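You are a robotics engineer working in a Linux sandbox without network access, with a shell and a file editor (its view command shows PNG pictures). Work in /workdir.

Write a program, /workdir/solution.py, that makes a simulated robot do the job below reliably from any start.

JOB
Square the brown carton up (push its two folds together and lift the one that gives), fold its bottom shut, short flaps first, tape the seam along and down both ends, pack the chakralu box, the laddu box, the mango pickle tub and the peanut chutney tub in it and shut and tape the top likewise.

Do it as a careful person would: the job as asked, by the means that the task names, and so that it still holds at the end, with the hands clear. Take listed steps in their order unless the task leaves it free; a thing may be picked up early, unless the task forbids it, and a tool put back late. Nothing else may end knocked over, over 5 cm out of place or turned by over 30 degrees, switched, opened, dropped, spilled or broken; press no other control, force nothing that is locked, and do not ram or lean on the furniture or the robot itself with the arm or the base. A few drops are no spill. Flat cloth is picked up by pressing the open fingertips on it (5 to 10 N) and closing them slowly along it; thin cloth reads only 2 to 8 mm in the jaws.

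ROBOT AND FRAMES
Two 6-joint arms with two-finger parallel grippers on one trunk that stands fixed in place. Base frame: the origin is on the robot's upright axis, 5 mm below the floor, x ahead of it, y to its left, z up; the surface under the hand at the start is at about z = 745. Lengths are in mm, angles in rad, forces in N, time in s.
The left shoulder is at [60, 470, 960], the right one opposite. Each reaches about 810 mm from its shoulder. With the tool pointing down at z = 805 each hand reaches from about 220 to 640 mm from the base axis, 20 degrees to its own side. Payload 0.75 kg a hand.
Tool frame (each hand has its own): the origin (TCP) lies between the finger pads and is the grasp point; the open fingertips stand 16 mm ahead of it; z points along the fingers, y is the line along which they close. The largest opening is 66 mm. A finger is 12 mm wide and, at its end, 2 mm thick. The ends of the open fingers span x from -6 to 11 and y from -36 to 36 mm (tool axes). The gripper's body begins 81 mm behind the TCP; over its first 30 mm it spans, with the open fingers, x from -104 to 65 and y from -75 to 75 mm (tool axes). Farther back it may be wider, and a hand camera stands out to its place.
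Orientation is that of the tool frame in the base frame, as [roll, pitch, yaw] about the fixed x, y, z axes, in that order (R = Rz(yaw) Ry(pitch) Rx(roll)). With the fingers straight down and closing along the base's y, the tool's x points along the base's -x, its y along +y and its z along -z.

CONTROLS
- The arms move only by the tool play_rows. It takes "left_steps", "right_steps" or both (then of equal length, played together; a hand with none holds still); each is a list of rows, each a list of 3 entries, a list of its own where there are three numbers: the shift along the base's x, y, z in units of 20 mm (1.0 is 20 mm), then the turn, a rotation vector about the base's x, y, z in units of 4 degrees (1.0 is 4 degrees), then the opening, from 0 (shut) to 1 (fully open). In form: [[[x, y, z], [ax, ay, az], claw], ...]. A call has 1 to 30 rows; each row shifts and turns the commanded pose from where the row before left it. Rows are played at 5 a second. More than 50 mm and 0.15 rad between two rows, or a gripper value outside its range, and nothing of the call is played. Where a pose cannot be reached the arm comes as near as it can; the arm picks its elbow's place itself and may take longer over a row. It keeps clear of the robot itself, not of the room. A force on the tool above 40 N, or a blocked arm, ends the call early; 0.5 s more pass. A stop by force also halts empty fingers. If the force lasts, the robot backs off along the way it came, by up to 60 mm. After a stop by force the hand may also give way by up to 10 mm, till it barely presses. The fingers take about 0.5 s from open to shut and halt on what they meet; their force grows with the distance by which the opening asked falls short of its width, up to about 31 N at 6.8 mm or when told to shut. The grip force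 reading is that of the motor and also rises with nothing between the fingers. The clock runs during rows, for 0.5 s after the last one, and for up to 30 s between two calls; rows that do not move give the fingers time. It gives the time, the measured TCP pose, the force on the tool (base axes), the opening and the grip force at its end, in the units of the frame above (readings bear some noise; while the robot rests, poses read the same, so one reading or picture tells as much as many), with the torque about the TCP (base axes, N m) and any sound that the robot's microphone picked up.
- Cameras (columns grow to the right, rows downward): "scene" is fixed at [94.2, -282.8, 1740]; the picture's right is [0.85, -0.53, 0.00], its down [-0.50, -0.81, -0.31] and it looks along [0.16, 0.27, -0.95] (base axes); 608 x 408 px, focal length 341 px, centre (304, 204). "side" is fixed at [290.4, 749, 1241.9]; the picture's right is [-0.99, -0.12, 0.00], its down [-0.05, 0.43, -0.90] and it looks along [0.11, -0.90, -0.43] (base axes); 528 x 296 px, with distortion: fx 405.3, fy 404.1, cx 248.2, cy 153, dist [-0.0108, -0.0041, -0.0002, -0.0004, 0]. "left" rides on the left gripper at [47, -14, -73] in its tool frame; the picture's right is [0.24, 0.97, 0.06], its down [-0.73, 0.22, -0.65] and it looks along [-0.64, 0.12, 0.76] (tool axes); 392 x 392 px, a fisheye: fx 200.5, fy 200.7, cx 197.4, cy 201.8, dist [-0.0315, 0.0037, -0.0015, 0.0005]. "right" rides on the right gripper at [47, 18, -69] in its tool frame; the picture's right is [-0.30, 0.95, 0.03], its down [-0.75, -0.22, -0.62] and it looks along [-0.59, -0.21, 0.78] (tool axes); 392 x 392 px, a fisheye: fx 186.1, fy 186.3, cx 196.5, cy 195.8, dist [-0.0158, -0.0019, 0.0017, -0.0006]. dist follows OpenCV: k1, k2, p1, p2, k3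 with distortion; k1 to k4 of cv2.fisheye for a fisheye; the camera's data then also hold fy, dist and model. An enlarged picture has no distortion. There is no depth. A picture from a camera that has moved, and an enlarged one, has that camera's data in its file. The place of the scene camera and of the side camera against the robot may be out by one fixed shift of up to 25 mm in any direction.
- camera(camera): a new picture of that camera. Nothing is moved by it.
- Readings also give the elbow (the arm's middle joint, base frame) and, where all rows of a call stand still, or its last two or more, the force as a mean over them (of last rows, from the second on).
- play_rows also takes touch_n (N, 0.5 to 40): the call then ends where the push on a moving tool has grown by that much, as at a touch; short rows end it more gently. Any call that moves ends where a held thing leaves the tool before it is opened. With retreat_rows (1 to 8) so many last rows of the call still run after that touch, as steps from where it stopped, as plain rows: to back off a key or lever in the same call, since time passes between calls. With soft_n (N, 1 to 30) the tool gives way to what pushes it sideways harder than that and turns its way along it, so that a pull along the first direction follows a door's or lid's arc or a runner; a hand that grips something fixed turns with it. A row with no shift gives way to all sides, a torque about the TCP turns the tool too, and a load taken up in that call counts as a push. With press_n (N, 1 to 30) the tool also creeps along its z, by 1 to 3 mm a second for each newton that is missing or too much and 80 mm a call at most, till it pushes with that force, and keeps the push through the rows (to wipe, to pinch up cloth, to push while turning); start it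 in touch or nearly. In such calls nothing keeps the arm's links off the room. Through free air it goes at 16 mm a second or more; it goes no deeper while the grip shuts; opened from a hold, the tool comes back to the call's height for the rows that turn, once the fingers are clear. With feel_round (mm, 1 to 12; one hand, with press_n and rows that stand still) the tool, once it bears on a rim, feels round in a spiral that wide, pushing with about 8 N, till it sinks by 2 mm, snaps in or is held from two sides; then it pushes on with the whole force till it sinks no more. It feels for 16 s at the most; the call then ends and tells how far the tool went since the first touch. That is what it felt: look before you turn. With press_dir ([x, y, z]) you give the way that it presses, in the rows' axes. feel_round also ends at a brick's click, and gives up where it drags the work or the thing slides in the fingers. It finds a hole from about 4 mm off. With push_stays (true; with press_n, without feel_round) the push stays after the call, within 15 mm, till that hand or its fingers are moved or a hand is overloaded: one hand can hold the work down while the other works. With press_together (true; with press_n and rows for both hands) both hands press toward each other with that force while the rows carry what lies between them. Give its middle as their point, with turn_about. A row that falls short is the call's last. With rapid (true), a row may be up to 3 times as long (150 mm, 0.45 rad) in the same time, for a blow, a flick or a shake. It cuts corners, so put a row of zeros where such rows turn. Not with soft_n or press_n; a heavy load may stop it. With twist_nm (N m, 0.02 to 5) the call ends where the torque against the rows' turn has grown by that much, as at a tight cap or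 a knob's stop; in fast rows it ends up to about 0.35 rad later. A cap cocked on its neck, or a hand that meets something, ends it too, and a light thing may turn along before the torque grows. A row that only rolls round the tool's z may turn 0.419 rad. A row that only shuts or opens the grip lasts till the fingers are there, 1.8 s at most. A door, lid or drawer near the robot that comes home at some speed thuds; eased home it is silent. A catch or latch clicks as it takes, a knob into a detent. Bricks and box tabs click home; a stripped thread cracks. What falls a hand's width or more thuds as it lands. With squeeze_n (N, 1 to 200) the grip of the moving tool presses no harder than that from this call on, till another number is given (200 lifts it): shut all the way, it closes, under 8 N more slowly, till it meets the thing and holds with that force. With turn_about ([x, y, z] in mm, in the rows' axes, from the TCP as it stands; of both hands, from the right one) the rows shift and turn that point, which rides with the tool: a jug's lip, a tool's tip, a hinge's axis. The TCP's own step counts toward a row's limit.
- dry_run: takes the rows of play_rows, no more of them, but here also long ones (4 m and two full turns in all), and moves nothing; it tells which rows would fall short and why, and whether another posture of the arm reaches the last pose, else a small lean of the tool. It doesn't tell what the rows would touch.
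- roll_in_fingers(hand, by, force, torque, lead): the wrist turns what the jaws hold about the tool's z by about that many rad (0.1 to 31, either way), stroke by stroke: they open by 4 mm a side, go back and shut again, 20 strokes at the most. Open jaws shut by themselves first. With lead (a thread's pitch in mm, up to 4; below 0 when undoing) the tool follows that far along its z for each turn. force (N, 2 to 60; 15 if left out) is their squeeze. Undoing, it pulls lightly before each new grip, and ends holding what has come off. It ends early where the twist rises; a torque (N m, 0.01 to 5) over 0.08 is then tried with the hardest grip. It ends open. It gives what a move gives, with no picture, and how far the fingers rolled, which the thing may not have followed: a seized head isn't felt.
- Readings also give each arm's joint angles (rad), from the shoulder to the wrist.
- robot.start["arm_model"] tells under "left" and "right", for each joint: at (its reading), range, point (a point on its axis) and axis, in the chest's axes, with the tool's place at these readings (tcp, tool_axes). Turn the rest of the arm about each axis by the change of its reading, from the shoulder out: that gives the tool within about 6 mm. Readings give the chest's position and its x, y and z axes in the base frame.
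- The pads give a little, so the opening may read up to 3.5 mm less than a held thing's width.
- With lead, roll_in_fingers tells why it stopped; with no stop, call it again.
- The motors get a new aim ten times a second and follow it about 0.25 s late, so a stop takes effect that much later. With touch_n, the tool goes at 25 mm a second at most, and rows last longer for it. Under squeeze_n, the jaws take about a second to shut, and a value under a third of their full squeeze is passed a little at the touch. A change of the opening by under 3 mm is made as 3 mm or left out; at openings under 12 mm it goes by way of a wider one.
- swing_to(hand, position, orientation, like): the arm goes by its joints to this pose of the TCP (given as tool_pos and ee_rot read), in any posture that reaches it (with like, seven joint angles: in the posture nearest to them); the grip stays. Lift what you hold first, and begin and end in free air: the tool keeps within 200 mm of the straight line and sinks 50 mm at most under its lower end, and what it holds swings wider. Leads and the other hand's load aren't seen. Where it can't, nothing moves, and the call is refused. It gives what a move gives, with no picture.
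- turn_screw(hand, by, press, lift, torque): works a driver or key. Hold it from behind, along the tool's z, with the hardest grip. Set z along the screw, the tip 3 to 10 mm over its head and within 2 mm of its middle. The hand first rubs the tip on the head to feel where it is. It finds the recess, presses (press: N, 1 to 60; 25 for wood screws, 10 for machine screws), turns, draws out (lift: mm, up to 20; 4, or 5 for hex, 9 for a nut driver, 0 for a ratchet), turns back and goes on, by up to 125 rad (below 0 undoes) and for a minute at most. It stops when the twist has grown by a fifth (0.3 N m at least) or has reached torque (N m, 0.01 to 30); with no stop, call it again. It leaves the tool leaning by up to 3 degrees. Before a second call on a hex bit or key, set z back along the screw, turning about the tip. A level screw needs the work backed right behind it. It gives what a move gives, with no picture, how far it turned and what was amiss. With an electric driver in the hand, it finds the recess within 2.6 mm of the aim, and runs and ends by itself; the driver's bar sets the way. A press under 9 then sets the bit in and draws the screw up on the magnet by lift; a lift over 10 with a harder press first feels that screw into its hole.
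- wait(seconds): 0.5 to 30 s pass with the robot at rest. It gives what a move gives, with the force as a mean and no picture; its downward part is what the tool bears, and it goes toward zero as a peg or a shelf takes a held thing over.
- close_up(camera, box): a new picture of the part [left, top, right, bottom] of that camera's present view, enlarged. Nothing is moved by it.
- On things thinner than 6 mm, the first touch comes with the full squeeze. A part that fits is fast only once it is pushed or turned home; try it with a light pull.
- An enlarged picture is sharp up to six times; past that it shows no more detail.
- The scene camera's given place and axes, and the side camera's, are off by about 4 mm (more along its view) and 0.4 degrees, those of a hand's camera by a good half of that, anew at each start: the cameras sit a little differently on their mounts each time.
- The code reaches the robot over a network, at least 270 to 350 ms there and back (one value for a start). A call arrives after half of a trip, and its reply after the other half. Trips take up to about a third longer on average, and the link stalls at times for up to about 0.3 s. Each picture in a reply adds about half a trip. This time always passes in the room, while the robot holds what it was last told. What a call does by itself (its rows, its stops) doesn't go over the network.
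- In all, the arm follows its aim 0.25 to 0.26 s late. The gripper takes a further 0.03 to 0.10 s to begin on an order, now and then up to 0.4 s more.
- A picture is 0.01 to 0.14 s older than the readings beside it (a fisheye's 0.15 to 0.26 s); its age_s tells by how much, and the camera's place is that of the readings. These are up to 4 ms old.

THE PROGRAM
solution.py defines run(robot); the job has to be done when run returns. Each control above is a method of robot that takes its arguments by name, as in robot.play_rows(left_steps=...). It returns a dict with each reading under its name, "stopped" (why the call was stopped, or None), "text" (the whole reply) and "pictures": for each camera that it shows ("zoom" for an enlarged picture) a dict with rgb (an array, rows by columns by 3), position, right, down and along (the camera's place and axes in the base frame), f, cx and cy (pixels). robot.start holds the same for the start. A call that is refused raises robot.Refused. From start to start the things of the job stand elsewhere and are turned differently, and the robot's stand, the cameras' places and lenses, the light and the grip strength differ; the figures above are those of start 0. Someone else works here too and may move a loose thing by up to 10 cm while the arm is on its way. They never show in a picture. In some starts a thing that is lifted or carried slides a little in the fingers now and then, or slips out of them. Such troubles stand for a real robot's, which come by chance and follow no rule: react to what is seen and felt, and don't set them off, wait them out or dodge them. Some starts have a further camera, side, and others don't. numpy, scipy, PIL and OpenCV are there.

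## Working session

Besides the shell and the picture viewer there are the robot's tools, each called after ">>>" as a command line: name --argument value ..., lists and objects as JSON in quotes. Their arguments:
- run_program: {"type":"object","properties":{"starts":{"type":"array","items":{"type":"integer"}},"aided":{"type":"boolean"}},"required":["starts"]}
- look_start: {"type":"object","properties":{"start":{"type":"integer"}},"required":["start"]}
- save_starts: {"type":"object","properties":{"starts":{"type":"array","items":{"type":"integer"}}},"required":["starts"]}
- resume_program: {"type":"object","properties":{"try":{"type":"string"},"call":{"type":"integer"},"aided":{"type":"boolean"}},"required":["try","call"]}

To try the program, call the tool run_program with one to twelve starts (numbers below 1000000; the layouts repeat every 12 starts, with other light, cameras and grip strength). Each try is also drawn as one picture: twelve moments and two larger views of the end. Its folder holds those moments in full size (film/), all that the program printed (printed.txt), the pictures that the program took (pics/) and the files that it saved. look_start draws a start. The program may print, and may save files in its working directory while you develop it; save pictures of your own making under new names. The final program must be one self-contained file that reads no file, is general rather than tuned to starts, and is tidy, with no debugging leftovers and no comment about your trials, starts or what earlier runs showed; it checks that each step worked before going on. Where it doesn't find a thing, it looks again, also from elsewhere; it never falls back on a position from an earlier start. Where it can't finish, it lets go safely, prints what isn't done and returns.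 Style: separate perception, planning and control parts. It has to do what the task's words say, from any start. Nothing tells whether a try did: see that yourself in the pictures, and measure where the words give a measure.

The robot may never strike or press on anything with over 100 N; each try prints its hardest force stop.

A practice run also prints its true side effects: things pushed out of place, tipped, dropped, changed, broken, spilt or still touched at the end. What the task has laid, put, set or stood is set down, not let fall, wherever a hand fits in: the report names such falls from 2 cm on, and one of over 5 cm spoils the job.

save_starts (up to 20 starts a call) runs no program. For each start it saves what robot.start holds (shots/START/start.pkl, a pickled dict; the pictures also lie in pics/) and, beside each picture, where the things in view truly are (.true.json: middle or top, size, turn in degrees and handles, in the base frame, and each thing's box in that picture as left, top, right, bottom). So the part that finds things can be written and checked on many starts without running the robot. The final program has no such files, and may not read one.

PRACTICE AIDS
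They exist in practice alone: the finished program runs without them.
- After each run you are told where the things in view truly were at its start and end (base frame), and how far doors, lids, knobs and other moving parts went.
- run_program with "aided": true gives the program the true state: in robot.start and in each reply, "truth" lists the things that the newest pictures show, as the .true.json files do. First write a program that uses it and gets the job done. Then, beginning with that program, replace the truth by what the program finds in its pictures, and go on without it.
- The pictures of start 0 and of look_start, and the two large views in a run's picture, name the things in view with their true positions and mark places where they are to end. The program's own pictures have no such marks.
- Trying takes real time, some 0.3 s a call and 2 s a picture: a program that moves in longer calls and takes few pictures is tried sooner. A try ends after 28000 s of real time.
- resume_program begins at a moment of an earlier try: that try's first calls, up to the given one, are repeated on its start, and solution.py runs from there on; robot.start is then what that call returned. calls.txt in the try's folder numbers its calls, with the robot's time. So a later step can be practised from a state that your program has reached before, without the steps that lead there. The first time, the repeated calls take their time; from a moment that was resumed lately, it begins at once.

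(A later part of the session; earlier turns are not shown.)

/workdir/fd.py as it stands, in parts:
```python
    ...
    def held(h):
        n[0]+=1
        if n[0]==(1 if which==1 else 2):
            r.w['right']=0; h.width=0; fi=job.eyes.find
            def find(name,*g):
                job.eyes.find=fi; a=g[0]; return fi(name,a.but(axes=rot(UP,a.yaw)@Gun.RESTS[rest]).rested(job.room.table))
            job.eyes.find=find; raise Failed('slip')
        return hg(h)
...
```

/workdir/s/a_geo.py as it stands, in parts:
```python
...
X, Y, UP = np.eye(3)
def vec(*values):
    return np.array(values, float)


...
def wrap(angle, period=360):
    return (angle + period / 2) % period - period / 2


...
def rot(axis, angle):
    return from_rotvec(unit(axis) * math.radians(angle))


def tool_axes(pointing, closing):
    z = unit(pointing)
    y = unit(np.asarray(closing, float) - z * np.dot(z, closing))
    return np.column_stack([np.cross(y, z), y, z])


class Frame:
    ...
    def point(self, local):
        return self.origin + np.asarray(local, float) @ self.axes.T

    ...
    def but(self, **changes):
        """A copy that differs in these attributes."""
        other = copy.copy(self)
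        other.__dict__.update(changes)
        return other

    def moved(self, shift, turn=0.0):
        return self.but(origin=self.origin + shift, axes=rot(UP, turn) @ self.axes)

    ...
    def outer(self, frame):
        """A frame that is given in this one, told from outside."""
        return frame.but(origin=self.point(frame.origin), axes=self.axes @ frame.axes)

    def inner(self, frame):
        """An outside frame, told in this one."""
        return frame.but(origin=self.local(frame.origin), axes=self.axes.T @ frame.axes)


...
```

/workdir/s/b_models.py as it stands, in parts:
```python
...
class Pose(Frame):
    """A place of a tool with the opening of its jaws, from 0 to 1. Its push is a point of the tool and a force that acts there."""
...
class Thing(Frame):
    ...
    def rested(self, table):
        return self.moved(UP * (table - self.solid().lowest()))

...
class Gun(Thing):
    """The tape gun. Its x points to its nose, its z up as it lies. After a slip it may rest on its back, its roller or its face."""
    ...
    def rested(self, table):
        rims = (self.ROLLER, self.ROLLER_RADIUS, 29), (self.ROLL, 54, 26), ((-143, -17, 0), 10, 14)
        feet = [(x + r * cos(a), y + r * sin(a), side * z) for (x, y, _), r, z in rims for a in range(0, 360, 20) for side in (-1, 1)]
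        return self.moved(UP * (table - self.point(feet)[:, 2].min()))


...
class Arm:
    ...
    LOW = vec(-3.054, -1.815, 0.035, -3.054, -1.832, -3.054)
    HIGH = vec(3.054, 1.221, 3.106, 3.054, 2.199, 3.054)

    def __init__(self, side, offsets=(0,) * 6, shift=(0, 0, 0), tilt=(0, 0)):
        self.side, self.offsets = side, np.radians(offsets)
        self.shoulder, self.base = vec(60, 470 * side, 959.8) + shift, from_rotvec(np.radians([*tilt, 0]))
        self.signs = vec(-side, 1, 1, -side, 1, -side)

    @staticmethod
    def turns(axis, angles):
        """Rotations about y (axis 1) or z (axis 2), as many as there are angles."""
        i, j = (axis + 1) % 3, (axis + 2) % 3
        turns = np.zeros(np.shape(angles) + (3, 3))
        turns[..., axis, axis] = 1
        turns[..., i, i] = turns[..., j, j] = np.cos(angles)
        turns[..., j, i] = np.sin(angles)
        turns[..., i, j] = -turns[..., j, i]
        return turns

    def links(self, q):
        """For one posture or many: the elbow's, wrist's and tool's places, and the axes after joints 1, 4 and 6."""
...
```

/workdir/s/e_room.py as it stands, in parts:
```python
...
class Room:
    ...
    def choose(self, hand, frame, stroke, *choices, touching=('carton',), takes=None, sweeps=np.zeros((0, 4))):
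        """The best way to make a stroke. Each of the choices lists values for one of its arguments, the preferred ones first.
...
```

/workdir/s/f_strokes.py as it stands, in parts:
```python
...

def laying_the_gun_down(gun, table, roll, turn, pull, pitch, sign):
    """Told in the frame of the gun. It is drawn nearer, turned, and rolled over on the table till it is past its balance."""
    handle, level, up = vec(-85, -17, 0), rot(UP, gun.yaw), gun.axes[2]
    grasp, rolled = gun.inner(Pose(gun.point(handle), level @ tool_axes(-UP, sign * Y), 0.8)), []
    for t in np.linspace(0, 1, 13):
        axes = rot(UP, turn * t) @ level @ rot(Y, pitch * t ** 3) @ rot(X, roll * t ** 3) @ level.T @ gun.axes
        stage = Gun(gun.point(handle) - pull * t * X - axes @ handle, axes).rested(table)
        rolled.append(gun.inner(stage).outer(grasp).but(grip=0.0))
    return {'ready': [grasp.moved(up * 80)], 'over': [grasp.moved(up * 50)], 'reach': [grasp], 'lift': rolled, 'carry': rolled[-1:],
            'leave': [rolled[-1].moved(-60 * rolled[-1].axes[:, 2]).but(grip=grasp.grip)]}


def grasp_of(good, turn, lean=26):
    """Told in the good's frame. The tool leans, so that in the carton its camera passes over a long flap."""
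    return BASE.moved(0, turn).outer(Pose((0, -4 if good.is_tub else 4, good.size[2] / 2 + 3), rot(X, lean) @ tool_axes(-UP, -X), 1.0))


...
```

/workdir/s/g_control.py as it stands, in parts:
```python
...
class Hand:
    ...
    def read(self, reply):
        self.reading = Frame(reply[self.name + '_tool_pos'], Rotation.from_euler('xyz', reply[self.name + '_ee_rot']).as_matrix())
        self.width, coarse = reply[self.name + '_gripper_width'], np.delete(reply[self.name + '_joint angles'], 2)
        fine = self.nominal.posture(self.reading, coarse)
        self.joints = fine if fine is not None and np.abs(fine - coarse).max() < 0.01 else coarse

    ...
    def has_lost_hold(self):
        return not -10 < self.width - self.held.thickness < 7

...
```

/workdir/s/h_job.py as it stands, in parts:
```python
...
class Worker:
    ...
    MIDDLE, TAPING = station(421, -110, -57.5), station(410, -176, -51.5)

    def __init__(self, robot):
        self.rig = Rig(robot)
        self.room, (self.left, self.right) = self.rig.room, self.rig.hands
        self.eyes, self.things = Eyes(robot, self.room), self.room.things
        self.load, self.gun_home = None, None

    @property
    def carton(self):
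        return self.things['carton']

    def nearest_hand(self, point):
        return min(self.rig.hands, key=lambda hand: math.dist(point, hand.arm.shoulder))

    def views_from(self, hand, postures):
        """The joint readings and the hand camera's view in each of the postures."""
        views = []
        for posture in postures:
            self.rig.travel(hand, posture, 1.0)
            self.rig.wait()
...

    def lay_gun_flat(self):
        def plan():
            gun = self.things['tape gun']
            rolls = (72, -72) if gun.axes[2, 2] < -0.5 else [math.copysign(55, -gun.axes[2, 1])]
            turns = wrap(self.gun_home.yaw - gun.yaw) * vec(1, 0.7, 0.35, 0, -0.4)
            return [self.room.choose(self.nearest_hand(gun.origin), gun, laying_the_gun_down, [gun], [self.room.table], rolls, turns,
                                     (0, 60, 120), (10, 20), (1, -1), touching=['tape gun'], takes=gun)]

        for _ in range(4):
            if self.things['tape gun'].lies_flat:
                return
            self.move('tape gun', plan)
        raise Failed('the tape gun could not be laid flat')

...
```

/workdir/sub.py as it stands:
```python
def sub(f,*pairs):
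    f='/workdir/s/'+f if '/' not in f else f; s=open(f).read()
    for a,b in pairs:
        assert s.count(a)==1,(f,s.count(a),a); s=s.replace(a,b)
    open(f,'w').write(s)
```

```bash
cd /workdir; python3 - <<'P'
s=open('s/f_strokes.py').read()
a=s.index('def laying_the_gun_down'); b=s.index('def grasp_of(good')
s=s[:a]+'''def laying_the_gun_down(gun, table, spot, roll, turn, shift, pitch, sign):
    """Told in the frame of the gun. Held at this spot, it is shifted, turned, and rolled over on the table till it is past its balance."""
    level, up = rot(UP, gun.yaw), gun.axes[2]
    grasp, rolled = gun.inner(Pose(gun.point(spot), level @ tool_axes(-UP, sign * Y), 1.0 if spot[0] > 0 else 0.8)), []
    for t in np.linspace(0, 1, 13):
        axes = rot(UP, turn * t) @ level @ rot(Y, pitch * t ** 3) @ rot(X, roll * t ** 3) @ level.T @ gun.axes
        rolled.append(gun.inner(Gun(gun.point(spot) + shift * t - axes @ spot, axes).rested(table)).outer(grasp).but(grip=0.0))
    return {'ready': [grasp.moved(up * 80)], 'over': [grasp.moved(up * 50)], 'reach': [grasp], 'lift': rolled, 'carry': rolled[-1:],
            'leave': [rolled[-1].moved(-70 * rolled[-1].axes[:, 2]).but(grip=grasp.grip)]}


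'''+s[b:]
open('s/f_strokes.py','w').write(s)
s=open('s/h_job.py').read()
a=s.index('    def lay_gun_flat'); b=s.index('        for _ in range(4):\n            if self.things[\'tape gun\'].lies_flat')
s=s[:a]+'''    def lay_gun_flat(self):
        def plan():
            gun, handle = self.things['tape gun'], vec(-70, -17, 0)
            hand, up = self.nearest_hand(gun.origin), gun.axes[2]
            spots, rolls = ([handle], (72, -72)) if up[2] < -0.5 else ([Gun.ROLL + 34 * up - 2 * UP, handle], [math.copysign(55, -up[1])])
            turns = wrap(self.gun_home.yaw - gun.yaw) * vec(1, 0.7, 1.3, 0.35, 0)
            shifts = [vec(-x, hand.side * y, 0) for x, y in ((0, 0), (0, 70), (70, 70), (140, 70))]
            return [self.room.choose(hand, gun, laying_the_gun_down, [gun], [self.room.table], spots, rolls, turns, shifts, (8, 20), (1, -1),
                                     touching=['tape gun'], takes=gun)]

'''+s[b:]
open('s/h_job.py','w').write(s)
from sub import sub
sub('b_models.py',('''    @property
    def thickness(self):
        return np.abs(self.axes[1]) @ (0, 21, 30)

''','''    @staticmethod
    def fills(opening):
        return opening > 11

'''),('''    @property
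    def thickness(self):
        return self.size[1]
''','''    def fills(self, opening):
        """Whether shut jaws that read this opening hold it."""
        return -10 < opening - self.size[1] < 7
'''))
sub('g_control.py',('not -10 < self.width - self.held.thickness < 7','not self.held.fills(self.width)'))
P
grep -n thickness s/*.py; (python3 fd.py 1 1 0 1 2 3 4 5 > /tmp/a.txt 2>&1 & python3 fd.py 1 1 6 7 8 9 10 11 > /tmp/b.txt 2>&1; wait); cat /tmp/a.txt /tmp/b.txt | grep -v "slip\.$"
```

```text
== layout 0
Trying to tape the bottom: there is no free place.
FAILED    cpu 9
== layout 1
   moved tape gun [ 590. -399.] 128 [ 0.4 -0.9  0. ] -> [ 566. -523.] -9 1s
   moved tape gun [ 566. -523.] -9 [0. 0. 1.] -> [ 566. -523.] 8 0s
    cpu 11
== layout 2
   moved tape gun [ 590. -399.] 128 [ 0.4 -0.9  0. ] -> [ 428. -490.] 111 1s
    cpu 5
== layout 3
   moved laddu box [ 380. -440.] -170 [0. 0. 1.] -> [ 380. -650.] -170 0s
   moved tape gun [ 590. -399.] 128 [ 0.4 -0.9  0. ] -> [ 377. -444.] 26 1s
    cpu 12
== layout 4
   moved tape gun [ 590. -399.] 129 [ 0.4 -0.9  0. ] -> [ 450. -421.] 0 0s
   moved tape gun [ 450. -421.] 0 [0. 0. 1.] -> [ 450. -421.] -30 0s
   moved peanut chutney tub [ 243. -365.] -86 [0. 0. 1.] -> [ 288. -443.] -86 0s
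    cpu 61
== layout 5
Trying to tape the bottom: there is no free place.
FAILED    cpu 19
== layout 6
   moved mango pickle tub [ 349. -464.] -78 [0. 0. 1.] -> [ 349. -644.] -78 0s
   moved tape gun [ 590. -399.] 129 [ 0.4 -0.9  0. ] -> [ 448. -426.] 6 1s
   moved tape gun [ 448. -426.] 6 [0. 0. 1.] -> [ 448. -426.] 48 0s
    cpu 12
== layout 7
Trying to tape the bottom: the right hand has no room or reach for shifting[({'carton': -11, 'tape': -3}, np.float64(0.27))].
FAILED    cpu 5
== layout 8
   moved tape gun [ 590. -399.] 128 [ 0.4 -0.9  0. ] -> [ 449. -420.] -2 1s
Traceback (most recent call last):
  File "/workdir/fd.py", line 19, in <module>
    while job.todo and job.attempt(*job.todo[0]):
                       ~~~~~~~~~~~^^^^^^^^^^^^^^
  File "/workdir/s/h_job.py", line 308, in attempt
    step(*arguments)
    ~~~~^^^^^^^^^^^^
  File "/workdir/s/h_job.py", line 487, in tape
    self.take('tape gun', lifting)
    ~~~~~~~~~^^^^^^^^^^^^^^^^^^^^^
  File "/workdir/s/h_job.py", line 224, in take
    self.grasp(name, lambda: plan(self.things[name]))
    ~~~~~~~~~~^^^^^^^^^^^^^^^^^^^^^^^^^^^^^^^^^^^^^^^
  File "/workdir/s/h_job.py", line 117, in grasp
    way = self.hover(name, plan)
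  File "/workdir/s/h_job.py", line 104, in hover
    way, = self.approach(plan)
           ~~~~~~~~~~~~~^^^^^^
  File "/workdir/s/h_job.py", line 89, in approach
    self.set_aside(blockers[0], ways)
    ~~~~~~~~~~~~~~^^^^^^^^^^^^^^^^^^^
  File "/workdir/s/h_job.py", line 241, in set_aside
    self.shift(name, list(itertools.islice(places, 12)))
    ~~~~~~~~~~^^^^^^^^^^^^^^^^^^^^^^^^^^^^^^^^^^^^^^^^^^
  File "/workdir/s/h_job.py", line 206, in shift
    self.move(name, lambda: best_of(plan, [(goal,) for goal in goals]))
    ~~~~~~~~~^^^^^^^^^^^^^^^^^^^^^^^^^^^^^^^^^^^^^^^^^^^^^^^^^^^^^^^^^^
  File "/workdir/fd.py", line 16, in move
    a=job.things[n]; t=time.time(); mv(n,p); b=job.things[n]
                                    ~~^^^^^
  File "/workdir/s/h_job.py", line 176, in move
    way = self.grasp(name, plan)
  File "/workdir/s/h_job.py", line 117, in grasp
    way = self.hover(name, plan)
  File "/workdir/s/h_job.py", line 104, in hover
    way, = self.approach(plan)
           ~~~~~~~~~~~~~^^^^^^
  File "/workdir/s/h_job.py", line 89, in approach
    self.set_aside(blockers[0], ways)
    ~~~~~~~~~~~~~~^^^^^^^^^^^^^^^^^^^
  File "/workdir/s/h_job.py", line 241, in set_aside
    self.shift(name, list(itertools.islice(places, 12)))
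    ~~~~~~~~~~^^^^^^^^^^^^^^^^^^^^^^^^^^^^^^^^^^^^^^^^^^
  File "/workdir/s/h_job.py", line 206, in shift
    self.move(name, lambda: best_of(plan, [(goal,) for goal in goals]))
    ~~~~~~~~~^^^^^^^^^^^^^^^^^^^^^^^^^^^^^^^^^^^^^^^^^^^^^^^^^^^^^^^^^^
  File "/workdir/fd.py", line 16, in move
    a=job.things[n]; t=time.time(); mv(n,p); b=job.things[n]
                                    ~~^^^^^
  File "/workdir/s/h_job.py", line 176, in move
    way = self.grasp(name, plan)
  File "/workdir/s/h_job.py", line 117, in grasp
    way = self.hover(name, plan)
  File "/workdir/s/h_job.py", line 104, in hover
    way, = self.approach(plan)
           ~~~~~~~~~~~~~^^^^^^
  File "/workdir/s/h_job.py", line 89, in approach
    self.set_aside(blockers[0], ways)
    ~~~~~~~~~~~~~~^^^^^^^^^^^^^^^^^^^
  File "/workdir/s/h_job.py", line 241, in set_aside
    self.shift(name, list(itertools.islice(places, 12)))
    ~~~~~~~~~~^^^^^^^^^^^^^^^^^^^^^^^^^^^^^^^^^^^^^^^^^^
  File "/workdir/s/h_job.py", line 206, in shift
    self.move(name, lambda: best_of(plan, [(goal,) for goal in goals]))
    ~~~~~~~~~^^^^^^^^^^^^^^^^^^^^^^^^^^^^^^^^^^^^^^^^^^^^^^^^^^^^^^^^^^
  File "/workdir/fd.py", line 16, in move
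    a=job.things[n]; t=time.time(); mv(n,p); b=job.things[n]
                                    ~~^^^^^
  File "/workdir/s/h_job.py", line 176, in move
    way = self.grasp(name, plan)
  File "/workdir/s/h_job.py", line 117, in grasp
    way = self.hover(name, plan)
  File "/workdir/s/h_job.py", line 104, in hover
    way, = self.approach(plan)
           ~~~~~~~~~~~~~^^^^^^
  File "/workdir/s/h_job.py", line 89, in approach
    self.set_aside(blockers[0], ways)
    ~~~~~~~~~~~~~~^^^^^^^^^^^^^^^^^^^
  File "/workdir/s/h_job.py", line 241, in set_aside
    self.shift(name, list(itertools.islice(places, 12)))
    ~~~~~~~~~~^^^^^^^^^^^^^^^^^^^^^^^^^^^^^^^^^^^^^^^^^^
  File "/workdir/s/h_job.py", line 206, in shift
    self.move(name, lambda: best_of(plan, [(goal,) for goal in goals]))
    ~~~~~~~~~^^^^^^^^^^^^^^^^^^^^^^^^^^^^^^^^^^^^^^^^^^^^^^^^^^^^^^^^^^
  File "/workdir/fd.py", line 16, in move
    a=job.things[n]; t=time.time(); mv(n,p); b=job.things[n]
                                    ~~^^^^^
  File "/workdir/s/h_job.py", line 176, in move
    way = self.grasp(name, plan)
  File "/workdir/s/h_job.py", line 117, in grasp
    way = self.hover(name, plan)
  File "/workdir/s/h_job.py", line 104, in hover
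    way, = self.approach(plan)
           ~~~~~~~~~~~~~^^^^^^
  File "/workdir/s/h_job.py", line 89, in approach
    self.set_aside(blockers[0], ways)
    ~~~~~~~~~~~~~~^^^^^^^^^^^^^^^^^^^
  File "/workdir/s/h_job.py", line 241, in set_aside
    self.shift(name, list(itertools.islice(places, 12)))
    ~~~~~~~~~~^^^^^^^^^^^^^^^^^^^^^^^^^^^^^^^^^^^^^^^^^^
  File "/workdir/s/h_job.py", line 206, in shift
    self.move(name, lambda: best_of(plan, [(goal,) for goal in goals]))
    ~~~~~~~~~^^^^^^^^^^^^^^^^^^^^^^^^^^^^^^^^^^^^^^^^^^^^^^^^^^^^^^^^^^
  File "/workdir/fd.py", line 16, in move
    a=job.things[n]; t=time.time(); mv(n,p); b=job.things[n]
                                    ~~^^^^^
  File "/workdir/s/h_job.py", line 176, in move
    way = self.grasp(name, plan)
  File "/workdir/s/h_job.py", line 117, in grasp
    way = self.hover(name, plan)
  File "/workdir/s/h_job.py", line 104, in hover
    way, = self.approach(plan)
           ~~~~~~~~~~~~~^^^^^^
  File "/workdir/s/h_job.py", line 89, in approach
    self.set_aside(blockers[0], ways)
    ~~~~~~~~~~~~~~^^^^^^^^^^^^^^^^^^^
  File "/workdir/s/h_job.py", line 241, in set_aside
    self.shift(name, list(itertools.islice(places, 12)))
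    ~~~~~~~~~~^^^^^^^^^^^^^^^^^^^^^^^^^^^^^^^^^^^^^^^^^^
  File "/workdir/s/h_job.py", line 206, in shift
    self.move(name, lambda: best_of(plan, [(goal,) for goal in goals]))
    ~~~~~~~~~^^^^^^^^^^^^^^^^^^^^^^^^^^^^^^^^^^^^^^^^^^^^^^^^^^^^^^^^^^
  File "/workdir/fd.py", line 16, in move
    a=job.things[n]; t=time.time(); mv(n,p); b=job.things[n]
                                    ~~^^^^^
  File "/workdir/s/h_job.py", line 176, in move
    way = self.grasp(name, plan)
  File "/workdir/s/h_job.py", line 117, in grasp
    way = self.hover(name, plan)
  File "/workdir/s/h_job.py", line 104, in hover
    way, = self.approach(plan)
           ~~~~~~~~~~~~~^^^^^^
  File "/workdir/s/h_job.py", line 89, in approach
    self.set_aside(blockers[0], ways)
    ~~~~~~~~~~~~~~^^^^^^^^^^^^^^^^^^^
  File "/workdir/s/h_job.py", line 241, in set_aside
    self.shift(name, list(itertools.islice(places, 12)))
    ~~~~~~~~~~^^^^^^^^^^^^^^^^^^^^^^^^^^^^^^^^^^^^^^^^^^
  File "/workdir/s/h_job.py", line 206, in shift
    self.move(name, lambda: best_of(plan, [(goal,) for goal in goals]))
    ~~~~~~~~~^^^^^^^^^^^^^^^^^^^^^^^^^^^^^^^^^^^^^^^^^^^^^^^^^^^^^^^^^^
  File "/workdir/fd.py", line 16, in move
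    a=job.things[n]; t=time.time(); mv(n,p); b=job.things[n]
                                    ~~^^^^^
  File "/workdir/s/h_job.py", line 176, in move
    way = self.grasp(name, plan)
  File "/workdir/s/h_job.py", line 117, in grasp
    way = self.hover(name, plan)
  File "/workdir/s/h_job.py", line 104, in hover
    way, = self.approach(plan)
           ~~~~~~~~~~~~~^^^^^^
  File "/workdir/s/h_job.py", line 89, in approach
    self.set_aside(blockers[0], ways)
    ~~~~~~~~~~~~~~^^^^^^^^^^^^^^^^^^^
  File "/workdir/s/h_job.py", line 241, in set_aside
    self.shift(name, list(itertools.islice(places, 12)))
    ~~~~~~~~~~^^^^^^^^^^^^^^^^^^^^^^^^^^^^^^^^^^^^^^^^^^
  File "/workdir/s/h_job.py", line 206, in shift
    self.move(name, lambda: best_of(plan, [(goal,) for goal in goals]))
    ~~~~~~~~~^^^^^^^^^^^^^^^^^^^^^^^^^^^^^^^^^^^^^^^^^^^^^^^^^^^^^^^^^^
  File "/workdir/fd.py", line 16, in move
    a=job.things[n]; t=time.time(); mv(n,p); b=job.things[n]
                                    ~~^^^^^
  File "/workdir/s/h_job.py", line 176, in move
    way = self.grasp(name, plan)
  File "/workdir/s/h_job.py", line 117, in grasp
    way = self.hover(name, plan)
  File "/workdir/s/h_job.py", line 104, in hover
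    way, = self.approach(plan)
           ~~~~~~~~~~~~~^^^^^^
  File "/workdir/s/h_job.py", line 89, in approach
    self.set_aside(blockers[0], ways)
    ~~~~~~~~~~~~~~^^^^^^^^^^^^^^^^^^^
  File "/workdir/s/h_job.py", line 241, in set_aside
    self.shift(name, list(itertools.islice(places, 12)))
    ~~~~~~~~~~^^^^^^^^^^^^^^^^^^^^^^^^^^^^^^^^^^^^^^^^^^
  File "/workdir/s/h_job.py", line 206, in shift
    self.move(name, lambda: best_of(plan, [(goal,) for goal in goals]))
    ~~~~~~~~~^^^^^^^^^^^^^^^^^^^^^^^^^^^^^^^^^^^^^^^^^^^^^^^^^^^^^^^^^^
  File "/workdir/fd.py", line 16, in move
    a=job.things[n]; t=time.time(); mv(n,p); b=job.things[n]
                                    ~~^^^^^
  File "/workdir/s/h_job.py", line 176, in move
    way = self.grasp(name, plan)
  File "/workdir/s/h_job.py", line 117, in grasp
    way = self.hover(name, plan)
  File "/workdir/s/h_job.py", line 104, in hover
    way, = self.approach(plan)
           ~~~~~~~~~~~~~^^^^^^
  File "/workdir/s/h_job.py", line 89, in approach
    self.set_aside(blockers[0], ways)
    ~~~~~~~~~~~~~~^^^^^^^^^^^^^^^^^^^
  File "/workdir/s/h_job.py", line 241, in set_aside
    self.shift(name, list(itertools.islice(places, 12)))
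    ~~~~~~~~~~^^^^^^^^^^^^^^^^^^^^^^^^^^^^^^^^^^^^^^^^^^
  File "/workdir/s/h_job.py", line 206, in shift
    self.move(name, lambda: best_of(plan, [(goal,) for goal in goals]))
    ~~~~~~~~~^^^^^^^^^^^^^^^^^^^^^^^^^^^^^^^^^^^^^^^^^^^^^^^^^^^^^^^^^^
  File "/workdir/fd.py", line 16, in move
    a=job.things[n]; t=time.time(); mv(n,p); b=job.things[n]
                                    ~~^^^^^
  File "/workdir/s/h_job.py", line 176, in move
    way = self.grasp(name, plan)
  File "/workdir/s/h_job.py", line 117, in grasp
    way = self.hover(name, plan)
  File "/workdir/s/h_job.py", line 104, in hover
    way, = self.approach(plan)
           ~~~~~~~~~~~~~^^^^^^
  File "/workdir/s/h_job.py", line 89, in approach
    self.set_aside(blockers[0], ways)
    ~~~~~~~~~~~~~~^^^^^^^^^^^^^^^^^^^
  File "/workdir/s/h_job.py", line 241, in set_aside
    self.shift(name, list(itertools.islice(places, 12)))
    ~~~~~~~~~~^^^^^^^^^^^^^^^^^^^^^^^^^^^^^^^^^^^^^^^^^^
  File "/workdir/s/h_job.py", line 206, in shift
    self.move(name, lambda: best_of(plan, [(goal,) for goal in goals]))
    ~~~~~~~~~^^^^^^^^^^^^^^^^^^^^^^^^^^^^^^^^^^^^^^^^^^^^^^^^^^^^^^^^^^
  File "/workdir/fd.py", line 16, in move
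    a=job.things[n]; t=time.time(); mv(n,p); b=job.things[n]
                                    ~~^^^^^
  File "/workdir/s/h_job.py", line 176, in move
    way = self.grasp(name, plan)
  File "/workdir/s/h_job.py", line 117, in grasp
    way = self.hover(name, plan)
  File "/workdir/s/h_job.py", line 104, in hover
    way, = self.approach(plan)
           ~~~~~~~~~~~~~^^^^^^
  File "/workdir/s/h_job.py", line 89, in approach
    self.set_aside(blockers[0], ways)
    ~~~~~~~~~~~~~~^^^^^^^^^^^^^^^^^^^
  File "/workdir/s/h_job.py", line 241, in set_aside
    self.shift(name, list(itertools.islice(places, 12)))
    ~~~~~~~~~~^^^^^^^^^^^^^^^^^^^^^^^^^^^^^^^^^^^^^^^^^^
  File "/workdir/s/h_job.py", line 206, in shift
    self.move(name, lambda: best_of(plan, [(goal,) for goal in goals]))
    ~~~~~~~~~^^^^^^^^^^^^^^^^^^^^^^^^^^^^^^^^^^^^^^^^^^^^^^^^^^^^^^^^^^
  File "/workdir/fd.py", line 16, in move
    a=job.things[n]; t=time.time(); mv(n,p); b=job.things[n]
                                    ~~^^^^^
  File "/workdir/s/h_job.py", line 176, in move
    way = self.grasp(name, plan)
  File "/workdir/s/h_job.py", line 117, in grasp
    way = self.hover(name, plan)
  File "/workdir/s/h_job.py", line 104, in hover
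    way, = self.approach(plan)
           ~~~~~~~~~~~~~^^^^^^
  File "/workdir/s/h_job.py", line 89, in approach
    self.set_aside(blockers[0], ways)
    ~~~~~~~~~~~~~~^^^^^^^^^^^^^^^^^^^
  File "/workdir/s/h_job.py", line 241, in set_aside
    self.shift(name, list(itertools.islice(places, 12)))
    ~~~~~~~~~~^^^^^^^^^^^^^^^^^^^^^^^^^^^^^^^^^^^^^^^^^^
  File "/workdir/s/h_job.py", line 206, in shift
    self.move(name, lambda: best_of(plan, [(goal,) for goal in goals]))
    ~~~~~~~~~^^^^^^^^^^^^^^^^^^^^^^^^^^^^^^^^^^^^^^^^^^^^^^^^^^^^^^^^^^
  File "/workdir/fd.py", line 16, in move
    a=job.things[n]; t=time.time(); mv(n,p); b=job.things[n]
                                    ~~^^^^^
  File "/workdir/s/h_job.py", line 176, in move
    way = self.grasp(name, plan)
  File "/workdir/s/h_job.py", line 117, in grasp
    way = self.hover(name, plan)
  File "/workdir/s/h_job.py", line 104, in hover
    way, = self.approach(plan)
           ~~~~~~~~~~~~~^^^^^^
  File "/workdir/s/h_job.py", line 89, in approach
    self.set_aside(blockers[0], ways)
    ~~~~~~~~~~~~~~^^^^^^^^^^^^^^^^^^^
  File "/workdir/s/h_job.py", line 241, in set_aside
    self.shift(name, list(itertools.islice(places, 12)))
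    ~~~~~~~~~~^^^^^^^^^^^^^^^^^^^^^^^^^^^^^^^^^^^^^^^^^^
  File "/workdir/s/h_job.py", line 206, in shift
    self.move(name, lambda: best_of(plan, [(goal,) for goal in goals]))
    ~~~~~~~~~^^^^^^^^^^^^^^^^^^^^^^^^^^^^^^^^^^^^^^^^^^^^^^^^^^^^^^^^^^
  File "/workdir/fd.py", line 16, in move
    a=job.things[n]; t=time.time(); mv(n,p); b=job.things[n]
                                    ~~^^^^^
  File "/workdir/s/h_job.py", line 176, in move
    way = self.grasp(name, plan)
  File "/workdir/s/h_job.py", line 117, in grasp
    way = self.hover(name, plan)
  File "/workdir/s/h_job.py", line 104, in hover
    way, = self.approach(plan)
           ~~~~~~~~~~~~~^^^^^^
  File "/workdir/s/h_job.py", line 89, in approach
    self.set_aside(blockers[0], ways)
    ~~~~~~~~~~~~~~^^^^^^^^^^^^^^^^^^^
  File "/workdir/s/h_job.py", line 241, in set_aside
    self.shift(name, list(itertools.islice(places, 12)))
< truncated lines 322-2438 >
... "/workdir/s/h_job.py", line 176, in move
    way = self.grasp(name, plan)
  File "/workdir/s/h_job.py", line 117, in grasp
    way = self.hover(name, plan)
  File "/workdir/s/h_job.py", line 104, in hover
    way, = self.approach(plan)
           ~~~~~~~~~~~~~^^^^^^
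  File "/workdir/s/h_job.py", line 89, in approach
    self.set_aside(blockers[0], ways)
    ~~~~~~~~~~~~~~^^^^^^^^^^^^^^^^^^^
  File "/workdir/s/h_job.py", line 241, in set_aside
    self.shift(name, list(itertools.islice(places, 12)))
    ~~~~~~~~~~^^^^^^^^^^^^^^^^^^^^^^^^^^^^^^^^^^^^^^^^^^
  File "/workdir/s/h_job.py", line 206, in shift
    self.move(name, lambda: best_of(plan, [(goal,) for goal in goals]))
    ~~~~~~~~~^^^^^^^^^^^^^^^^^^^^^^^^^^^^^^^^^^^^^^^^^^^^^^^^^^^^^^^^^^
  File "/workdir/fd.py", line 16, in move
    a=job.things[n]; t=time.time(); mv(n,p); b=job.things[n]
                                    ~~^^^^^
  File "/workdir/s/h_job.py", line 176, in move
    way = self.grasp(name, plan)
  File "/workdir/s/h_job.py", line 117, in grasp
    way = self.hover(name, plan)
  File "/workdir/s/h_job.py", line 104, in hover
    way, = self.approach(plan)
           ~~~~~~~~~~~~~^^^^^^
  File "/workdir/s/h_job.py", line 89, in approach
    self.set_aside(blockers[0], ways)
    ~~~~~~~~~~~~~~^^^^^^^^^^^^^^^^^^^
  File "/workdir/s/h_job.py", line 241, in set_aside
    self.shift(name, list(itertools.islice(places, 12)))
    ~~~~~~~~~~^^^^^^^^^^^^^^^^^^^^^^^^^^^^^^^^^^^^^^^^^^
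  File "/workdir/s/h_job.py", line 206, in shift
    self.move(name, lambda: best_of(plan, [(goal,) for goal in goals]))
    ~~~~~~~~~^^^^^^^^^^^^^^^^^^^^^^^^^^^^^^^^^^^^^^^^^^^^^^^^^^^^^^^^^^
  File "/workdir/fd.py", line 16, in move
    a=job.things[n]; t=time.time(); mv(n,p); b=job.things[n]
                                    ~~^^^^^
  File "/workdir/s/h_job.py", line 176, in move
    way = self.grasp(name, plan)
  File "/workdir/s/h_job.py", line 117, in grasp
    way = self.hover(name, plan)
  File "/workdir/s/h_job.py", line 104, in hover
    way, = self.approach(plan)
           ~~~~~~~~~~~~~^^^^^^
  File "/workdir/s/h_job.py", line 89, in approach
    self.set_aside(blockers[0], ways)
    ~~~~~~~~~~~~~~^^^^^^^^^^^^^^^^^^^
  File "/workdir/s/h_job.py", line 241, in set_aside
    self.shift(name, list(itertools.islice(places, 12)))
    ~~~~~~~~~~^^^^^^^^^^^^^^^^^^^^^^^^^^^^^^^^^^^^^^^^^^
  File "/workdir/s/h_job.py", line 206, in shift
    self.move(name, lambda: best_of(plan, [(goal,) for goal in goals]))
    ~~~~~~~~~^^^^^^^^^^^^^^^^^^^^^^^^^^^^^^^^^^^^^^^^^^^^^^^^^^^^^^^^^^
  File "/workdir/fd.py", line 16, in move
    a=job.things[n]; t=time.time(); mv(n,p); b=job.things[n]
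                                    ~~^^^^^
  File "/workdir/s/h_job.py", line 176, in move
    way = self.grasp(name, plan)
  File "/workdir/s/h_job.py", line 117, in grasp
    way = self.hover(name, plan)
  File "/workdir/s/h_job.py", line 104, in hover
    way, = self.approach(plan)
           ~~~~~~~~~~~~~^^^^^^
  File "/workdir/s/h_job.py", line 89, in approach
    self.set_aside(blockers[0], ways)
    ~~~~~~~~~~~~~~^^^^^^^^^^^^^^^^^^^
  File "/workdir/s/h_job.py", line 241, in set_aside
    self.shift(name, list(itertools.islice(places, 12)))
    ~~~~~~~~~~^^^^^^^^^^^^^^^^^^^^^^^^^^^^^^^^^^^^^^^^^^
  File "/workdir/s/h_job.py", line 206, in shift
    self.move(name, lambda: best_of(plan, [(goal,) for goal in goals]))
    ~~~~~~~~~^^^^^^^^^^^^^^^^^^^^^^^^^^^^^^^^^^^^^^^^^^^^^^^^^^^^^^^^^^
  File "/workdir/fd.py", line 16, in move
    a=job.things[n]; t=time.time(); mv(n,p); b=job.things[n]
                                    ~~^^^^^
  File "/workdir/s/h_job.py", line 176, in move
    way = self.grasp(name, plan)
  File "/workdir/s/h_job.py", line 117, in grasp
    way = self.hover(name, plan)
  File "/workdir/s/h_job.py", line 104, in hover
    way, = self.approach(plan)
           ~~~~~~~~~~~~~^^^^^^
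  File "/workdir/s/h_job.py", line 89, in approach
    self.set_aside(blockers[0], ways)
    ~~~~~~~~~~~~~~^^^^^^^^^^^^^^^^^^^
  File "/workdir/s/h_job.py", line 241, in set_aside
    self.shift(name, list(itertools.islice(places, 12)))
    ~~~~~~~~~~^^^^^^^^^^^^^^^^^^^^^^^^^^^^^^^^^^^^^^^^^^
  File "/workdir/s/h_job.py", line 206, in shift
    self.move(name, lambda: best_of(plan, [(goal,) for goal in goals]))
    ~~~~~~~~~^^^^^^^^^^^^^^^^^^^^^^^^^^^^^^^^^^^^^^^^^^^^^^^^^^^^^^^^^^
  File "/workdir/fd.py", line 16, in move
    a=job.things[n]; t=time.time(); mv(n,p); b=job.things[n]
                                    ~~^^^^^
  File "/workdir/s/h_job.py", line 176, in move
    way = self.grasp(name, plan)
  File "/workdir/s/h_job.py", line 117, in grasp
    way = self.hover(name, plan)
  File "/workdir/s/h_job.py", line 104, in hover
    way, = self.approach(plan)
           ~~~~~~~~~~~~~^^^^^^
  File "/workdir/s/h_job.py", line 89, in approach
    self.set_aside(blockers[0], ways)
    ~~~~~~~~~~~~~~^^^^^^^^^^^^^^^^^^^
  File "/workdir/s/h_job.py", line 241, in set_aside
    self.shift(name, list(itertools.islice(places, 12)))
    ~~~~~~~~~~^^^^^^^^^^^^^^^^^^^^^^^^^^^^^^^^^^^^^^^^^^
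  File "/workdir/s/h_job.py", line 206, in shift
    self.move(name, lambda: best_of(plan, [(goal,) for goal in goals]))
    ~~~~~~~~~^^^^^^^^^^^^^^^^^^^^^^^^^^^^^^^^^^^^^^^^^^^^^^^^^^^^^^^^^^
  File "/workdir/fd.py", line 16, in move
    a=job.things[n]; t=time.time(); mv(n,p); b=job.things[n]
                                    ~~^^^^^
  File "/workdir/s/h_job.py", line 176, in move
    way = self.grasp(name, plan)
  File "/workdir/s/h_job.py", line 117, in grasp
    way = self.hover(name, plan)
  File "/workdir/s/h_job.py", line 104, in hover
    way, = self.approach(plan)
           ~~~~~~~~~~~~~^^^^^^
  File "/workdir/s/h_job.py", line 89, in approach
    self.set_aside(blockers[0], ways)
    ~~~~~~~~~~~~~~^^^^^^^^^^^^^^^^^^^
  File "/workdir/s/h_job.py", line 241, in set_aside
    self.shift(name, list(itertools.islice(places, 12)))
    ~~~~~~~~~~^^^^^^^^^^^^^^^^^^^^^^^^^^^^^^^^^^^^^^^^^^
  File "/workdir/s/h_job.py", line 206, in shift
    self.move(name, lambda: best_of(plan, [(goal,) for goal in goals]))
    ~~~~~~~~~^^^^^^^^^^^^^^^^^^^^^^^^^^^^^^^^^^^^^^^^^^^^^^^^^^^^^^^^^^
  File "/workdir/fd.py", line 16, in move
    a=job.things[n]; t=time.time(); mv(n,p); b=job.things[n]
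                                    ~~^^^^^
  File "/workdir/s/h_job.py", line 176, in move
    way = self.grasp(name, plan)
  File "/workdir/s/h_job.py", line 117, in grasp
    way = self.hover(name, plan)
  File "/workdir/s/h_job.py", line 104, in hover
    way, = self.approach(plan)
           ~~~~~~~~~~~~~^^^^^^
  File "/workdir/s/h_job.py", line 89, in approach
    self.set_aside(blockers[0], ways)
    ~~~~~~~~~~~~~~^^^^^^^^^^^^^^^^^^^
  File "/workdir/s/h_job.py", line 241, in set_aside
    self.shift(name, list(itertools.islice(places, 12)))
    ~~~~~~~~~~^^^^^^^^^^^^^^^^^^^^^^^^^^^^^^^^^^^^^^^^^^
  File "/workdir/s/h_job.py", line 206, in shift
    self.move(name, lambda: best_of(plan, [(goal,) for goal in goals]))
    ~~~~~~~~~^^^^^^^^^^^^^^^^^^^^^^^^^^^^^^^^^^^^^^^^^^^^^^^^^^^^^^^^^^
  File "/workdir/fd.py", line 16, in move
    a=job.things[n]; t=time.time(); mv(n,p); b=job.things[n]
                                    ~~^^^^^
  File "/workdir/s/h_job.py", line 176, in move
    way = self.grasp(name, plan)
  File "/workdir/s/h_job.py", line 117, in grasp
    way = self.hover(name, plan)
  File "/workdir/s/h_job.py", line 104, in hover
    way, = self.approach(plan)
           ~~~~~~~~~~~~~^^^^^^
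  File "/workdir/s/h_job.py", line 89, in approach
    self.set_aside(blockers[0], ways)
    ~~~~~~~~~~~~~~^^^^^^^^^^^^^^^^^^^
  File "/workdir/s/h_job.py", line 241, in set_aside
    self.shift(name, list(itertools.islice(places, 12)))
    ~~~~~~~~~~^^^^^^^^^^^^^^^^^^^^^^^^^^^^^^^^^^^^^^^^^^
  File "/workdir/s/h_job.py", line 206, in shift
    self.move(name, lambda: best_of(plan, [(goal,) for goal in goals]))
    ~~~~~~~~~^^^^^^^^^^^^^^^^^^^^^^^^^^^^^^^^^^^^^^^^^^^^^^^^^^^^^^^^^^
  File "/workdir/fd.py", line 16, in move
    a=job.things[n]; t=time.time(); mv(n,p); b=job.things[n]
                                    ~~^^^^^
  File "/workdir/s/h_job.py", line 176, in move
    way = self.grasp(name, plan)
  File "/workdir/s/h_job.py", line 117, in grasp
    way = self.hover(name, plan)
  File "/workdir/s/h_job.py", line 104, in hover
    way, = self.approach(plan)
           ~~~~~~~~~~~~~^^^^^^
  File "/workdir/s/h_job.py", line 89, in approach
    self.set_aside(blockers[0], ways)
    ~~~~~~~~~~~~~~^^^^^^^^^^^^^^^^^^^
  File "/workdir/s/h_job.py", line 241, in set_aside
    self.shift(name, list(itertools.islice(places, 12)))
    ~~~~~~~~~~^^^^^^^^^^^^^^^^^^^^^^^^^^^^^^^^^^^^^^^^^^
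  File "/workdir/s/h_job.py", line 206, in shift
    self.move(name, lambda: best_of(plan, [(goal,) for goal in goals]))
    ~~~~~~~~~^^^^^^^^^^^^^^^^^^^^^^^^^^^^^^^^^^^^^^^^^^^^^^^^^^^^^^^^^^
  File "/workdir/fd.py", line 16, in move
    a=job.things[n]; t=time.time(); mv(n,p); b=job.things[n]
                                    ~~^^^^^
  File "/workdir/s/h_job.py", line 176, in move
    way = self.grasp(name, plan)
  File "/workdir/s/h_job.py", line 117, in grasp
    way = self.hover(name, plan)
  File "/workdir/s/h_job.py", line 104, in hover
    way, = self.approach(plan)
           ~~~~~~~~~~~~~^^^^^^
  File "/workdir/s/h_job.py", line 89, in approach
    self.set_aside(blockers[0], ways)
    ~~~~~~~~~~~~~~^^^^^^^^^^^^^^^^^^^
  File "/workdir/s/h_job.py", line 241, in set_aside
    self.shift(name, list(itertools.islice(places, 12)))
    ~~~~~~~~~~^^^^^^^^^^^^^^^^^^^^^^^^^^^^^^^^^^^^^^^^^^
  File "/workdir/s/h_job.py", line 206, in shift
    self.move(name, lambda: best_of(plan, [(goal,) for goal in goals]))
    ~~~~~~~~~^^^^^^^^^^^^^^^^^^^^^^^^^^^^^^^^^^^^^^^^^^^^^^^^^^^^^^^^^^
  File "/workdir/fd.py", line 16, in move
    a=job.things[n]; t=time.time(); mv(n,p); b=job.things[n]
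                                    ~~^^^^^
  File "/workdir/s/h_job.py", line 176, in move
    way = self.grasp(name, plan)
  File "/workdir/s/h_job.py", line 117, in grasp
    way = self.hover(name, plan)
  File "/workdir/s/h_job.py", line 104, in hover
    way, = self.approach(plan)
           ~~~~~~~~~~~~~^^^^^^
  File "/workdir/s/h_job.py", line 89, in approach
    self.set_aside(blockers[0], ways)
    ~~~~~~~~~~~~~~^^^^^^^^^^^^^^^^^^^
  File "/workdir/s/h_job.py", line 241, in set_aside
    self.shift(name, list(itertools.islice(places, 12)))
    ~~~~~~~~~~^^^^^^^^^^^^^^^^^^^^^^^^^^^^^^^^^^^^^^^^^^
  File "/workdir/s/h_job.py", line 206, in shift
    self.move(name, lambda: best_of(plan, [(goal,) for goal in goals]))
    ~~~~~~~~~^^^^^^^^^^^^^^^^^^^^^^^^^^^^^^^^^^^^^^^^^^^^^^^^^^^^^^^^^^
  File "/workdir/fd.py", line 16, in move
    a=job.things[n]; t=time.time(); mv(n,p); b=job.things[n]
                                    ~~^^^^^
  File "/workdir/s/h_job.py", line 176, in move
    way = self.grasp(name, plan)
  File "/workdir/s/h_job.py", line 117, in grasp
    way = self.hover(name, plan)
  File "/workdir/s/h_job.py", line 104, in hover
    way, = self.approach(plan)
           ~~~~~~~~~~~~~^^^^^^
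  File "/workdir/s/h_job.py", line 89, in approach
    self.set_aside(blockers[0], ways)
    ~~~~~~~~~~~~~~^^^^^^^^^^^^^^^^^^^
  File "/workdir/s/h_job.py", line 241, in set_aside
    self.shift(name, list(itertools.islice(places, 12)))
    ~~~~~~~~~~^^^^^^^^^^^^^^^^^^^^^^^^^^^^^^^^^^^^^^^^^^
  File "/workdir/s/h_job.py", line 206, in shift
    self.move(name, lambda: best_of(plan, [(goal,) for goal in goals]))
    ~~~~~~~~~^^^^^^^^^^^^^^^^^^^^^^^^^^^^^^^^^^^^^^^^^^^^^^^^^^^^^^^^^^
  File "/workdir/fd.py", line 16, in move
    a=job.things[n]; t=time.time(); mv(n,p); b=job.things[n]
                                    ~~^^^^^
  File "/workdir/s/h_job.py", line 176, in move
    way = self.grasp(name, plan)
  File "/workdir/s/h_job.py", line 117, in grasp
    way = self.hover(name, plan)
  File "/workdir/s/h_job.py", line 104, in hover
    way, = self.approach(plan)
           ~~~~~~~~~~~~~^^^^^^
  File "/workdir/s/h_job.py", line 89, in approach
    self.set_aside(blockers[0], ways)
    ~~~~~~~~~~~~~~^^^^^^^^^^^^^^^^^^^
  File "/workdir/s/h_job.py", line 241, in set_aside
    self.shift(name, list(itertools.islice(places, 12)))
    ~~~~~~~~~~^^^^^^^^^^^^^^^^^^^^^^^^^^^^^^^^^^^^^^^^^^
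  File "/workdir/s/h_job.py", line 206, in shift
    self.move(name, lambda: best_of(plan, [(goal,) for goal in goals]))
    ~~~~~~~~~^^^^^^^^^^^^^^^^^^^^^^^^^^^^^^^^^^^^^^^^^^^^^^^^^^^^^^^^^^
  File "/workdir/fd.py", line 16, in move
    a=job.things[n]; t=time.time(); mv(n,p); b=job.things[n]
                                    ~~^^^^^
  File "/workdir/s/h_job.py", line 176, in move
    way = self.grasp(name, plan)
  File "/workdir/s/h_job.py", line 117, in grasp
    way = self.hover(name, plan)
  File "/workdir/s/h_job.py", line 104, in hover
    way, = self.approach(plan)
           ~~~~~~~~~~~~~^^^^^^
  File "/workdir/s/h_job.py", line 89, in approach
    self.set_aside(blockers[0], ways)
    ~~~~~~~~~~~~~~^^^^^^^^^^^^^^^^^^^
  File "/workdir/s/h_job.py", line 241, in set_aside
    self.shift(name, list(itertools.islice(places, 12)))
    ~~~~~~~~~~^^^^^^^^^^^^^^^^^^^^^^^^^^^^^^^^^^^^^^^^^^
  File "/workdir/s/h_job.py", line 206, in shift
    self.move(name, lambda: best_of(plan, [(goal,) for goal in goals]))
    ~~~~~~~~~^^^^^^^^^^^^^^^^^^^^^^^^^^^^^^^^^^^^^^^^^^^^^^^^^^^^^^^^^^
  File "/workdir/fd.py", line 16, in move
    a=job.things[n]; t=time.time(); mv(n,p); b=job.things[n]
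                                    ~~^^^^^
  File "/workdir/s/h_job.py", line 176, in move
    way = self.grasp(name, plan)
  File "/workdir/s/h_job.py", line 117, in grasp
    way = self.hover(name, plan)
  File "/workdir/s/h_job.py", line 104, in hover
    way, = self.approach(plan)
           ~~~~~~~~~~~~~^^^^^^
  File "/workdir/s/h_job.py", line 86, in approach
    ways = plan()
  File "/workdir/s/h_job.py", line 206, in <lambda>
    self.move(name, lambda: best_of(plan, [(goal,) for goal in goals]))
                            ~~~~~~~^^^^^^^^^^^^^^^^^^^^^^^^^^^^^^^^^^^
  File "/workdir/s/h_job.py", line 12, in best_of
    ways = plan(*case)
  File "/workdir/s/h_job.py", line 204, in plan
    return [self.room.choose(hand, thing, shifting, [thing.inner(goal)], [lift], grasps_of(thing, (0, 26, -20)), touching=[name], takes=thing)]
                                                     ~~~~~~~~~~~^^^^^^
  File "/workdir/s/a_geo.py", line 109, in inner
    return frame.but(origin=self.local(frame.origin), axes=self.axes.T @ frame.axes)
           ~~~~~~~~~^^^^^^^^^^^^^^^^^^^^^^^^^^^^^^^^^^^^^^^^^^^^^^^^^^^^^^^^^^^^^^^^
  File "/workdir/s/a_geo.py", line 83, in but
    other = copy.copy(self)
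    return _reconstruct(x, None, *rv)
RecursionError: maximum recursion depth exceeded
```

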